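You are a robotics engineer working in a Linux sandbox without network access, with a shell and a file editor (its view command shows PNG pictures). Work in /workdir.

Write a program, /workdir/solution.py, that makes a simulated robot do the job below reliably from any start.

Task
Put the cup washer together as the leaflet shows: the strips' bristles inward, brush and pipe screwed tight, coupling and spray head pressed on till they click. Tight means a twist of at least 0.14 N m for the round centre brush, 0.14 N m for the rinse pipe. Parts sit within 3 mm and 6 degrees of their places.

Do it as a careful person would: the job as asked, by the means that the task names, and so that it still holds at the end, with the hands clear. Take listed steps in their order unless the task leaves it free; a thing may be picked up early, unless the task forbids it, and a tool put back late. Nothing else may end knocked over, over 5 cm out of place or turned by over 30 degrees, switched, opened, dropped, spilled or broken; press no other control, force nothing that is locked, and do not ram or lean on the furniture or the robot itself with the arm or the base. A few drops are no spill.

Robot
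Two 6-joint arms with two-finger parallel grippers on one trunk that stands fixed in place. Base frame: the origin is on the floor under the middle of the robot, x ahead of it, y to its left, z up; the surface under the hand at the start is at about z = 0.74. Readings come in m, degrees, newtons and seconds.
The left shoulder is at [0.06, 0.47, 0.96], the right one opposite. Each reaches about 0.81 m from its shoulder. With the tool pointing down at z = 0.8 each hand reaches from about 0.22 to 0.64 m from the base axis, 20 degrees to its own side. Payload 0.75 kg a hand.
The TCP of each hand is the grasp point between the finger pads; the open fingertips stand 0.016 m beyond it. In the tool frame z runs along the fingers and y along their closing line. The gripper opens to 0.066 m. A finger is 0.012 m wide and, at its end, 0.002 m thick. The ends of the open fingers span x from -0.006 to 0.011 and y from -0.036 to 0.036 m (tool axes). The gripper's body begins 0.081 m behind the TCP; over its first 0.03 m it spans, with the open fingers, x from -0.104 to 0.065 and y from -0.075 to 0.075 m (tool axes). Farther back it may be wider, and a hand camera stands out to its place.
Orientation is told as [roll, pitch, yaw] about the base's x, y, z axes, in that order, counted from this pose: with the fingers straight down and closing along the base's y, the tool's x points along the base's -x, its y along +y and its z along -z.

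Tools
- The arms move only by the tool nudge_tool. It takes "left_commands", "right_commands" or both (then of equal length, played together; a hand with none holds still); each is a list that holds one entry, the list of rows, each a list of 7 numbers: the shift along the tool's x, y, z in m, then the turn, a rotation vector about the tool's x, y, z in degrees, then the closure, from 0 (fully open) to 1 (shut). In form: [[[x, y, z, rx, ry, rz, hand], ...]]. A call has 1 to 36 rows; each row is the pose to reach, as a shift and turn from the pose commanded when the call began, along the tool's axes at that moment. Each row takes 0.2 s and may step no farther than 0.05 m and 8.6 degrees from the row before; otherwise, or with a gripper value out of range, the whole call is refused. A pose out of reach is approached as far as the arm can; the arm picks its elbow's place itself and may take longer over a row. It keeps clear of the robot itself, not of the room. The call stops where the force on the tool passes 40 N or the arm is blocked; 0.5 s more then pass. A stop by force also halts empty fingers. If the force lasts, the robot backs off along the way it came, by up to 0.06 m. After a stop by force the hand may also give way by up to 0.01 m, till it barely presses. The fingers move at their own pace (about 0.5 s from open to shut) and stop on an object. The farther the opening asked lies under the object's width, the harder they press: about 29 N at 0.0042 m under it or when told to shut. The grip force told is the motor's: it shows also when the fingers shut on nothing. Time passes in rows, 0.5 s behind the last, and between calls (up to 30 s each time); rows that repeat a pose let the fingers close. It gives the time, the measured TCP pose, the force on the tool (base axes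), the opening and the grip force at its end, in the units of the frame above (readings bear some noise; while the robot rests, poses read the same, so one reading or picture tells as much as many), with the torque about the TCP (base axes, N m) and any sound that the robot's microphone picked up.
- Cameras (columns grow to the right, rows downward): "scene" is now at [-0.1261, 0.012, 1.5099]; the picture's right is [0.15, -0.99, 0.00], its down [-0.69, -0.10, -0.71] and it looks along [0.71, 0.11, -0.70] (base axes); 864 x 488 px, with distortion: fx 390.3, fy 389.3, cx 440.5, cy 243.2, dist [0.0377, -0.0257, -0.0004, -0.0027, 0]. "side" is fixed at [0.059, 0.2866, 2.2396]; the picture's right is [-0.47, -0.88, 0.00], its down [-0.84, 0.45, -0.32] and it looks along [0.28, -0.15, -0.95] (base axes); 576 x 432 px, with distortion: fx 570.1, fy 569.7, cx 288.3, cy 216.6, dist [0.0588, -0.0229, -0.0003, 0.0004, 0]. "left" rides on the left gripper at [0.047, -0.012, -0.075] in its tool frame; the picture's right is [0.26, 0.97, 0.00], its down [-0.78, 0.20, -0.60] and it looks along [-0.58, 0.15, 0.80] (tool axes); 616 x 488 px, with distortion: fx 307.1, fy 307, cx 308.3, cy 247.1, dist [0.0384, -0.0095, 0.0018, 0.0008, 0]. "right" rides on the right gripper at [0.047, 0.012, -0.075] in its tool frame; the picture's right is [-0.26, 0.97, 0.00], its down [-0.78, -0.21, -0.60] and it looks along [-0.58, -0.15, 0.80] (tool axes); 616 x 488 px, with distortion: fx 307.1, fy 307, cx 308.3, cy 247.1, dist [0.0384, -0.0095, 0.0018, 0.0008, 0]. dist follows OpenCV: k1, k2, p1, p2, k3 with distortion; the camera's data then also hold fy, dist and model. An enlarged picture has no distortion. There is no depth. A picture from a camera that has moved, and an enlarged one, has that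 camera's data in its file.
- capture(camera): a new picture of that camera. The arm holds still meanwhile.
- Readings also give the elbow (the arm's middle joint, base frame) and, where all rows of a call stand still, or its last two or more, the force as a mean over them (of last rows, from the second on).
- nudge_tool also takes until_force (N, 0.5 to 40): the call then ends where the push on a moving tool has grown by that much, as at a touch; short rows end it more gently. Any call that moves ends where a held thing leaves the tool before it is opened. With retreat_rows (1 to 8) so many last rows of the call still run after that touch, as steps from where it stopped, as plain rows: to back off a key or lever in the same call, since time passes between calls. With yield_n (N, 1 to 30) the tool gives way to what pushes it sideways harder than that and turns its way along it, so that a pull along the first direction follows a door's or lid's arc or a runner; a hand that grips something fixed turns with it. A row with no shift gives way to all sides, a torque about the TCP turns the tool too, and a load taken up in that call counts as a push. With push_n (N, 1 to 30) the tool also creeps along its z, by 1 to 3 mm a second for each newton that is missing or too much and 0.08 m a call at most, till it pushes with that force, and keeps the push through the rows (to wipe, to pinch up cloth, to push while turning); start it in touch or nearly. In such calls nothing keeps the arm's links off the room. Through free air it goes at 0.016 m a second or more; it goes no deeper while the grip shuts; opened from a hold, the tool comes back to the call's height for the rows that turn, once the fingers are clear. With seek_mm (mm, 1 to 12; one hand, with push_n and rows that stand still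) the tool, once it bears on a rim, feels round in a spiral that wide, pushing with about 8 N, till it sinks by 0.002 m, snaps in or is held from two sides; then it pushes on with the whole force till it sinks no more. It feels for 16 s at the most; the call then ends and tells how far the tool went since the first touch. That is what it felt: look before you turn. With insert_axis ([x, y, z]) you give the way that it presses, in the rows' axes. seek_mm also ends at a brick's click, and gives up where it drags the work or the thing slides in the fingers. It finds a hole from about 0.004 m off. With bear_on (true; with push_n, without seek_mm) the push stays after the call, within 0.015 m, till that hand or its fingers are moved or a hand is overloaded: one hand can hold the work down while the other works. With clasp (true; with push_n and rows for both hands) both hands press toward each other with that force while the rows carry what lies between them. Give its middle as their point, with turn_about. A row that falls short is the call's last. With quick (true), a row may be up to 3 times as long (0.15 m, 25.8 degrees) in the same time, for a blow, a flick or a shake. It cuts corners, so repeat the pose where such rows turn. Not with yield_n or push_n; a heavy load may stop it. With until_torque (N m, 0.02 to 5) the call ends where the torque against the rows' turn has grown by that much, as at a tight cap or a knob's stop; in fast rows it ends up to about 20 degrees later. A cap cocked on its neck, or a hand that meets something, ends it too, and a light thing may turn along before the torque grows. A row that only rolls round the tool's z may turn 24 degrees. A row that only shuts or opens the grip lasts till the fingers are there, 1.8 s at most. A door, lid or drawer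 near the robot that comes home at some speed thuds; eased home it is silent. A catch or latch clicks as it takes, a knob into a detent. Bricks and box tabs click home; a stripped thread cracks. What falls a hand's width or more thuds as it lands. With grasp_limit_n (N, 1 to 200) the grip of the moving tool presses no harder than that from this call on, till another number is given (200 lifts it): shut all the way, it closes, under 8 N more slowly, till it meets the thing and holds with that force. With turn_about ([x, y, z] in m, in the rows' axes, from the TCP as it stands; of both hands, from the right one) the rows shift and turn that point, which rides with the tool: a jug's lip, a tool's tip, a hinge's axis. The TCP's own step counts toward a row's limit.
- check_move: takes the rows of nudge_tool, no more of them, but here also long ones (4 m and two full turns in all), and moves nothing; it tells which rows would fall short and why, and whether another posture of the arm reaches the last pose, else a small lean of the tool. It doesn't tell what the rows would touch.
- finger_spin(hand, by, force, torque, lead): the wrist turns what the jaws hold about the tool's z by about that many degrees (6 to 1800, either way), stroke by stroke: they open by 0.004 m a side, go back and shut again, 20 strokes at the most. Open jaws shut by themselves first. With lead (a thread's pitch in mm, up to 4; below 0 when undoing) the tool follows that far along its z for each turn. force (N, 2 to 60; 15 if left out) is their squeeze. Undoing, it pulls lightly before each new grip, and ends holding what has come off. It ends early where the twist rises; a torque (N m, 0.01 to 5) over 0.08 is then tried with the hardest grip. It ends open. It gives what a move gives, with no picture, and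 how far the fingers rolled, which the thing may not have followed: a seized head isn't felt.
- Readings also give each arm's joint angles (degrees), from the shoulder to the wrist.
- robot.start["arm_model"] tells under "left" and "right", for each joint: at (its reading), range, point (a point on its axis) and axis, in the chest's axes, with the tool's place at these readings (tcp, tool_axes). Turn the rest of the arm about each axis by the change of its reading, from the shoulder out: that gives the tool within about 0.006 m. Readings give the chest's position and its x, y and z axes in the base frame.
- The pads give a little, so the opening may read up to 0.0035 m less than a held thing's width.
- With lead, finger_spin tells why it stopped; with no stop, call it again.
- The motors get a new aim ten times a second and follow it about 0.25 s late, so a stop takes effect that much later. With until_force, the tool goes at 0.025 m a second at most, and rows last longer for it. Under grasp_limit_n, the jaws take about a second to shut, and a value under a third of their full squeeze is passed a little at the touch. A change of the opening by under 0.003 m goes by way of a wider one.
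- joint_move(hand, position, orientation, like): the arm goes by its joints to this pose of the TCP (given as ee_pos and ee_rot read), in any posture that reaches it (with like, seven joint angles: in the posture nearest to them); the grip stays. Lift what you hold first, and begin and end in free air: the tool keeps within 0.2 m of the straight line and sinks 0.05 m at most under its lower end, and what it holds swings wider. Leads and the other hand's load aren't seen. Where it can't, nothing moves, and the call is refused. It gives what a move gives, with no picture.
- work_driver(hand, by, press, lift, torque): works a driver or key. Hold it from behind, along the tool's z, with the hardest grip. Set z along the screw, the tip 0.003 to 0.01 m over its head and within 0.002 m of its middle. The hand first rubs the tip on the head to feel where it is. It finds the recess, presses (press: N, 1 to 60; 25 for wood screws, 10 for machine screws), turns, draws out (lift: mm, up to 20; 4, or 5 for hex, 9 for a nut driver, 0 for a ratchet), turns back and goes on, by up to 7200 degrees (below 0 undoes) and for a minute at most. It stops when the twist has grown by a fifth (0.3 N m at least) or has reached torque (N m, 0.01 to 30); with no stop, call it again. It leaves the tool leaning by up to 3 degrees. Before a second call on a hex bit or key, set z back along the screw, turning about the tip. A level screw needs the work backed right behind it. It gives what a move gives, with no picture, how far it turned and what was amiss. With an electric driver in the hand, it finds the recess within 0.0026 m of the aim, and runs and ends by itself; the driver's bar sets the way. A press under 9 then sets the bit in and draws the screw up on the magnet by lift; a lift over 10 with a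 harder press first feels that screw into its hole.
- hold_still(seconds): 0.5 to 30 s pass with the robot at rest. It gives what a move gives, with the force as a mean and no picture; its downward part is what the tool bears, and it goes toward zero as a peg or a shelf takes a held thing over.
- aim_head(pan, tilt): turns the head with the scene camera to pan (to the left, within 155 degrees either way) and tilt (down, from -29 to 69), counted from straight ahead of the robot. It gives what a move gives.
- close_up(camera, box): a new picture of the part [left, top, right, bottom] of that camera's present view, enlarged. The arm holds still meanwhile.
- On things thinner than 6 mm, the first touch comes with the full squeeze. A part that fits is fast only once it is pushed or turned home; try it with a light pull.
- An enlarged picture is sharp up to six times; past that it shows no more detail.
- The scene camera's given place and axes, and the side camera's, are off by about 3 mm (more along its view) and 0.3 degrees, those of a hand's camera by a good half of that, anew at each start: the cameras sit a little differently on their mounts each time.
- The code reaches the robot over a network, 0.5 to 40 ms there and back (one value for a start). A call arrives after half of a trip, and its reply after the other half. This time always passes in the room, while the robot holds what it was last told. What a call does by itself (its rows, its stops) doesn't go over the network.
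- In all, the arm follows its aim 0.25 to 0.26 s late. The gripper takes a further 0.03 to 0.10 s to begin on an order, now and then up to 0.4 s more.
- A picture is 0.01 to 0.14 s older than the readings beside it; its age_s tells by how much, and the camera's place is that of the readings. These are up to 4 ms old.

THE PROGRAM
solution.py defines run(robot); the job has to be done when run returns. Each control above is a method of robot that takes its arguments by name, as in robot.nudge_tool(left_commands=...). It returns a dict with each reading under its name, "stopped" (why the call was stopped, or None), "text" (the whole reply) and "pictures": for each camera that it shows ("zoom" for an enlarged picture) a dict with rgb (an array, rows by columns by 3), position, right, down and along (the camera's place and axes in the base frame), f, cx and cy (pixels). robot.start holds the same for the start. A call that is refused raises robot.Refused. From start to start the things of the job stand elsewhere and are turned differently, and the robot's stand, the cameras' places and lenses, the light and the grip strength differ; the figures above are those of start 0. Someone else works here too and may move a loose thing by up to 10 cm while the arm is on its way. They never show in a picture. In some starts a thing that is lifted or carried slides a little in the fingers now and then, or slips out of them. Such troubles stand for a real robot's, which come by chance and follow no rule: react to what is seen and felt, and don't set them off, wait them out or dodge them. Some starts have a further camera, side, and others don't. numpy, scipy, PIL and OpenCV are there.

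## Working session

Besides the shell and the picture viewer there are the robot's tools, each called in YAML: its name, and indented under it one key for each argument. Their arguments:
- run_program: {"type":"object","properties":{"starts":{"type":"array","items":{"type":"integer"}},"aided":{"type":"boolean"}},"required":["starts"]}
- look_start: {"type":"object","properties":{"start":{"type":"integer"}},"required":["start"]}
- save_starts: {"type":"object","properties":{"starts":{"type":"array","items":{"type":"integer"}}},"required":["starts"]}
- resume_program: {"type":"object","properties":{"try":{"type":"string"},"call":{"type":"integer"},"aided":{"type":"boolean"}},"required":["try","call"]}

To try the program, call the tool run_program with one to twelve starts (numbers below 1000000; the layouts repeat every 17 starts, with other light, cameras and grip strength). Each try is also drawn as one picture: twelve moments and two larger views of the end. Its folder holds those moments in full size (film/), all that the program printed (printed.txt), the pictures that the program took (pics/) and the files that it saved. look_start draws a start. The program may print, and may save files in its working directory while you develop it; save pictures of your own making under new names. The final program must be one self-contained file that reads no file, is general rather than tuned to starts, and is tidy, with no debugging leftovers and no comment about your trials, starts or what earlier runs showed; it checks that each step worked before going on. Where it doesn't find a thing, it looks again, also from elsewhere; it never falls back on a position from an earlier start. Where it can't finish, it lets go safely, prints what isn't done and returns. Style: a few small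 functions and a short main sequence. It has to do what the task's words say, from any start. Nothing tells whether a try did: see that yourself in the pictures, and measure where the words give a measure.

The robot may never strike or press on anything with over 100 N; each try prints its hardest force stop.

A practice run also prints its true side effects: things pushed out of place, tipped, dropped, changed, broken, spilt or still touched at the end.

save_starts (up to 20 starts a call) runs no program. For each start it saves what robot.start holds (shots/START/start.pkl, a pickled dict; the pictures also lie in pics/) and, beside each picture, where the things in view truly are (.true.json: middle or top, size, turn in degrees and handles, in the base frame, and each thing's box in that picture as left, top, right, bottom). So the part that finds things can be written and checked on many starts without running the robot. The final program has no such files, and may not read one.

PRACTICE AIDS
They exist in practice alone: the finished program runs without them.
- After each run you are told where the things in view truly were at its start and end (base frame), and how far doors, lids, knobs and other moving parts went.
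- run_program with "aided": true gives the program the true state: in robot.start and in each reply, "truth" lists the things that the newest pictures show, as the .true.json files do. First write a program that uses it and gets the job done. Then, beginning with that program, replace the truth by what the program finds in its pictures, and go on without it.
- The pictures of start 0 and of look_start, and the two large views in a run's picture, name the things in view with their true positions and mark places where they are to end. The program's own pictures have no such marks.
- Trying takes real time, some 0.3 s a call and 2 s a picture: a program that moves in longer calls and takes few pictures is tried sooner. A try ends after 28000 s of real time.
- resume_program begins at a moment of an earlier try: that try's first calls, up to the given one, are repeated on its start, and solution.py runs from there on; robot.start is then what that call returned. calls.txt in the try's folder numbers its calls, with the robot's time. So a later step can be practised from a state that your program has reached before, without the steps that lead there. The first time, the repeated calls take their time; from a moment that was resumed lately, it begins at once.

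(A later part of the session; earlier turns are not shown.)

View /workdir/view/rings.png

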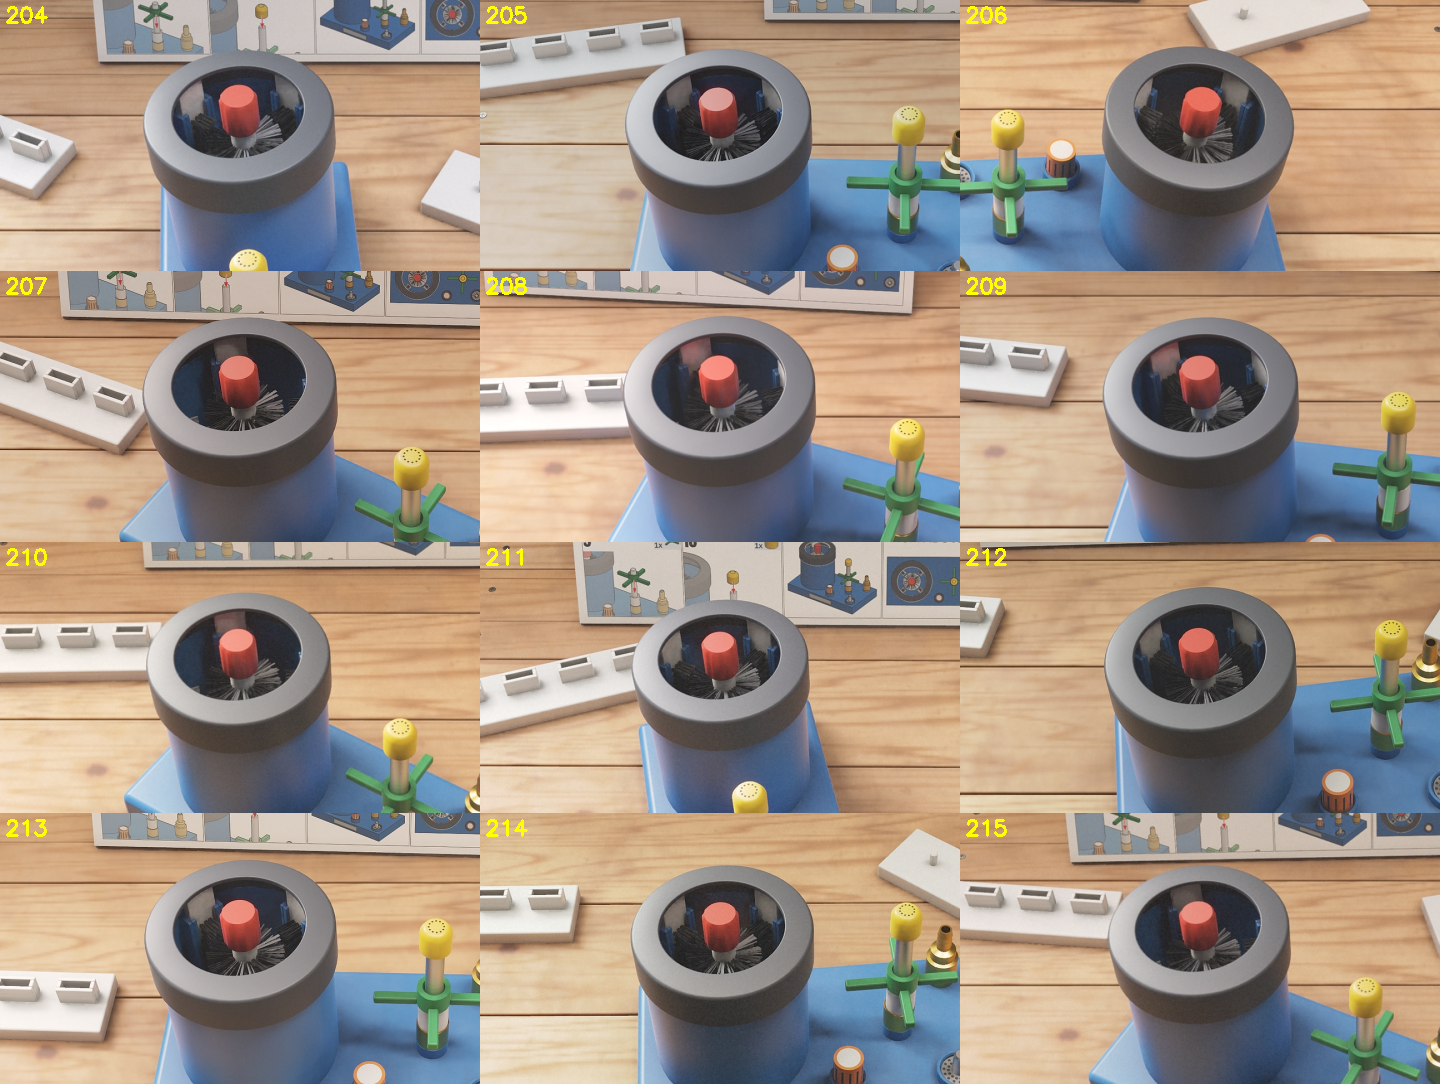

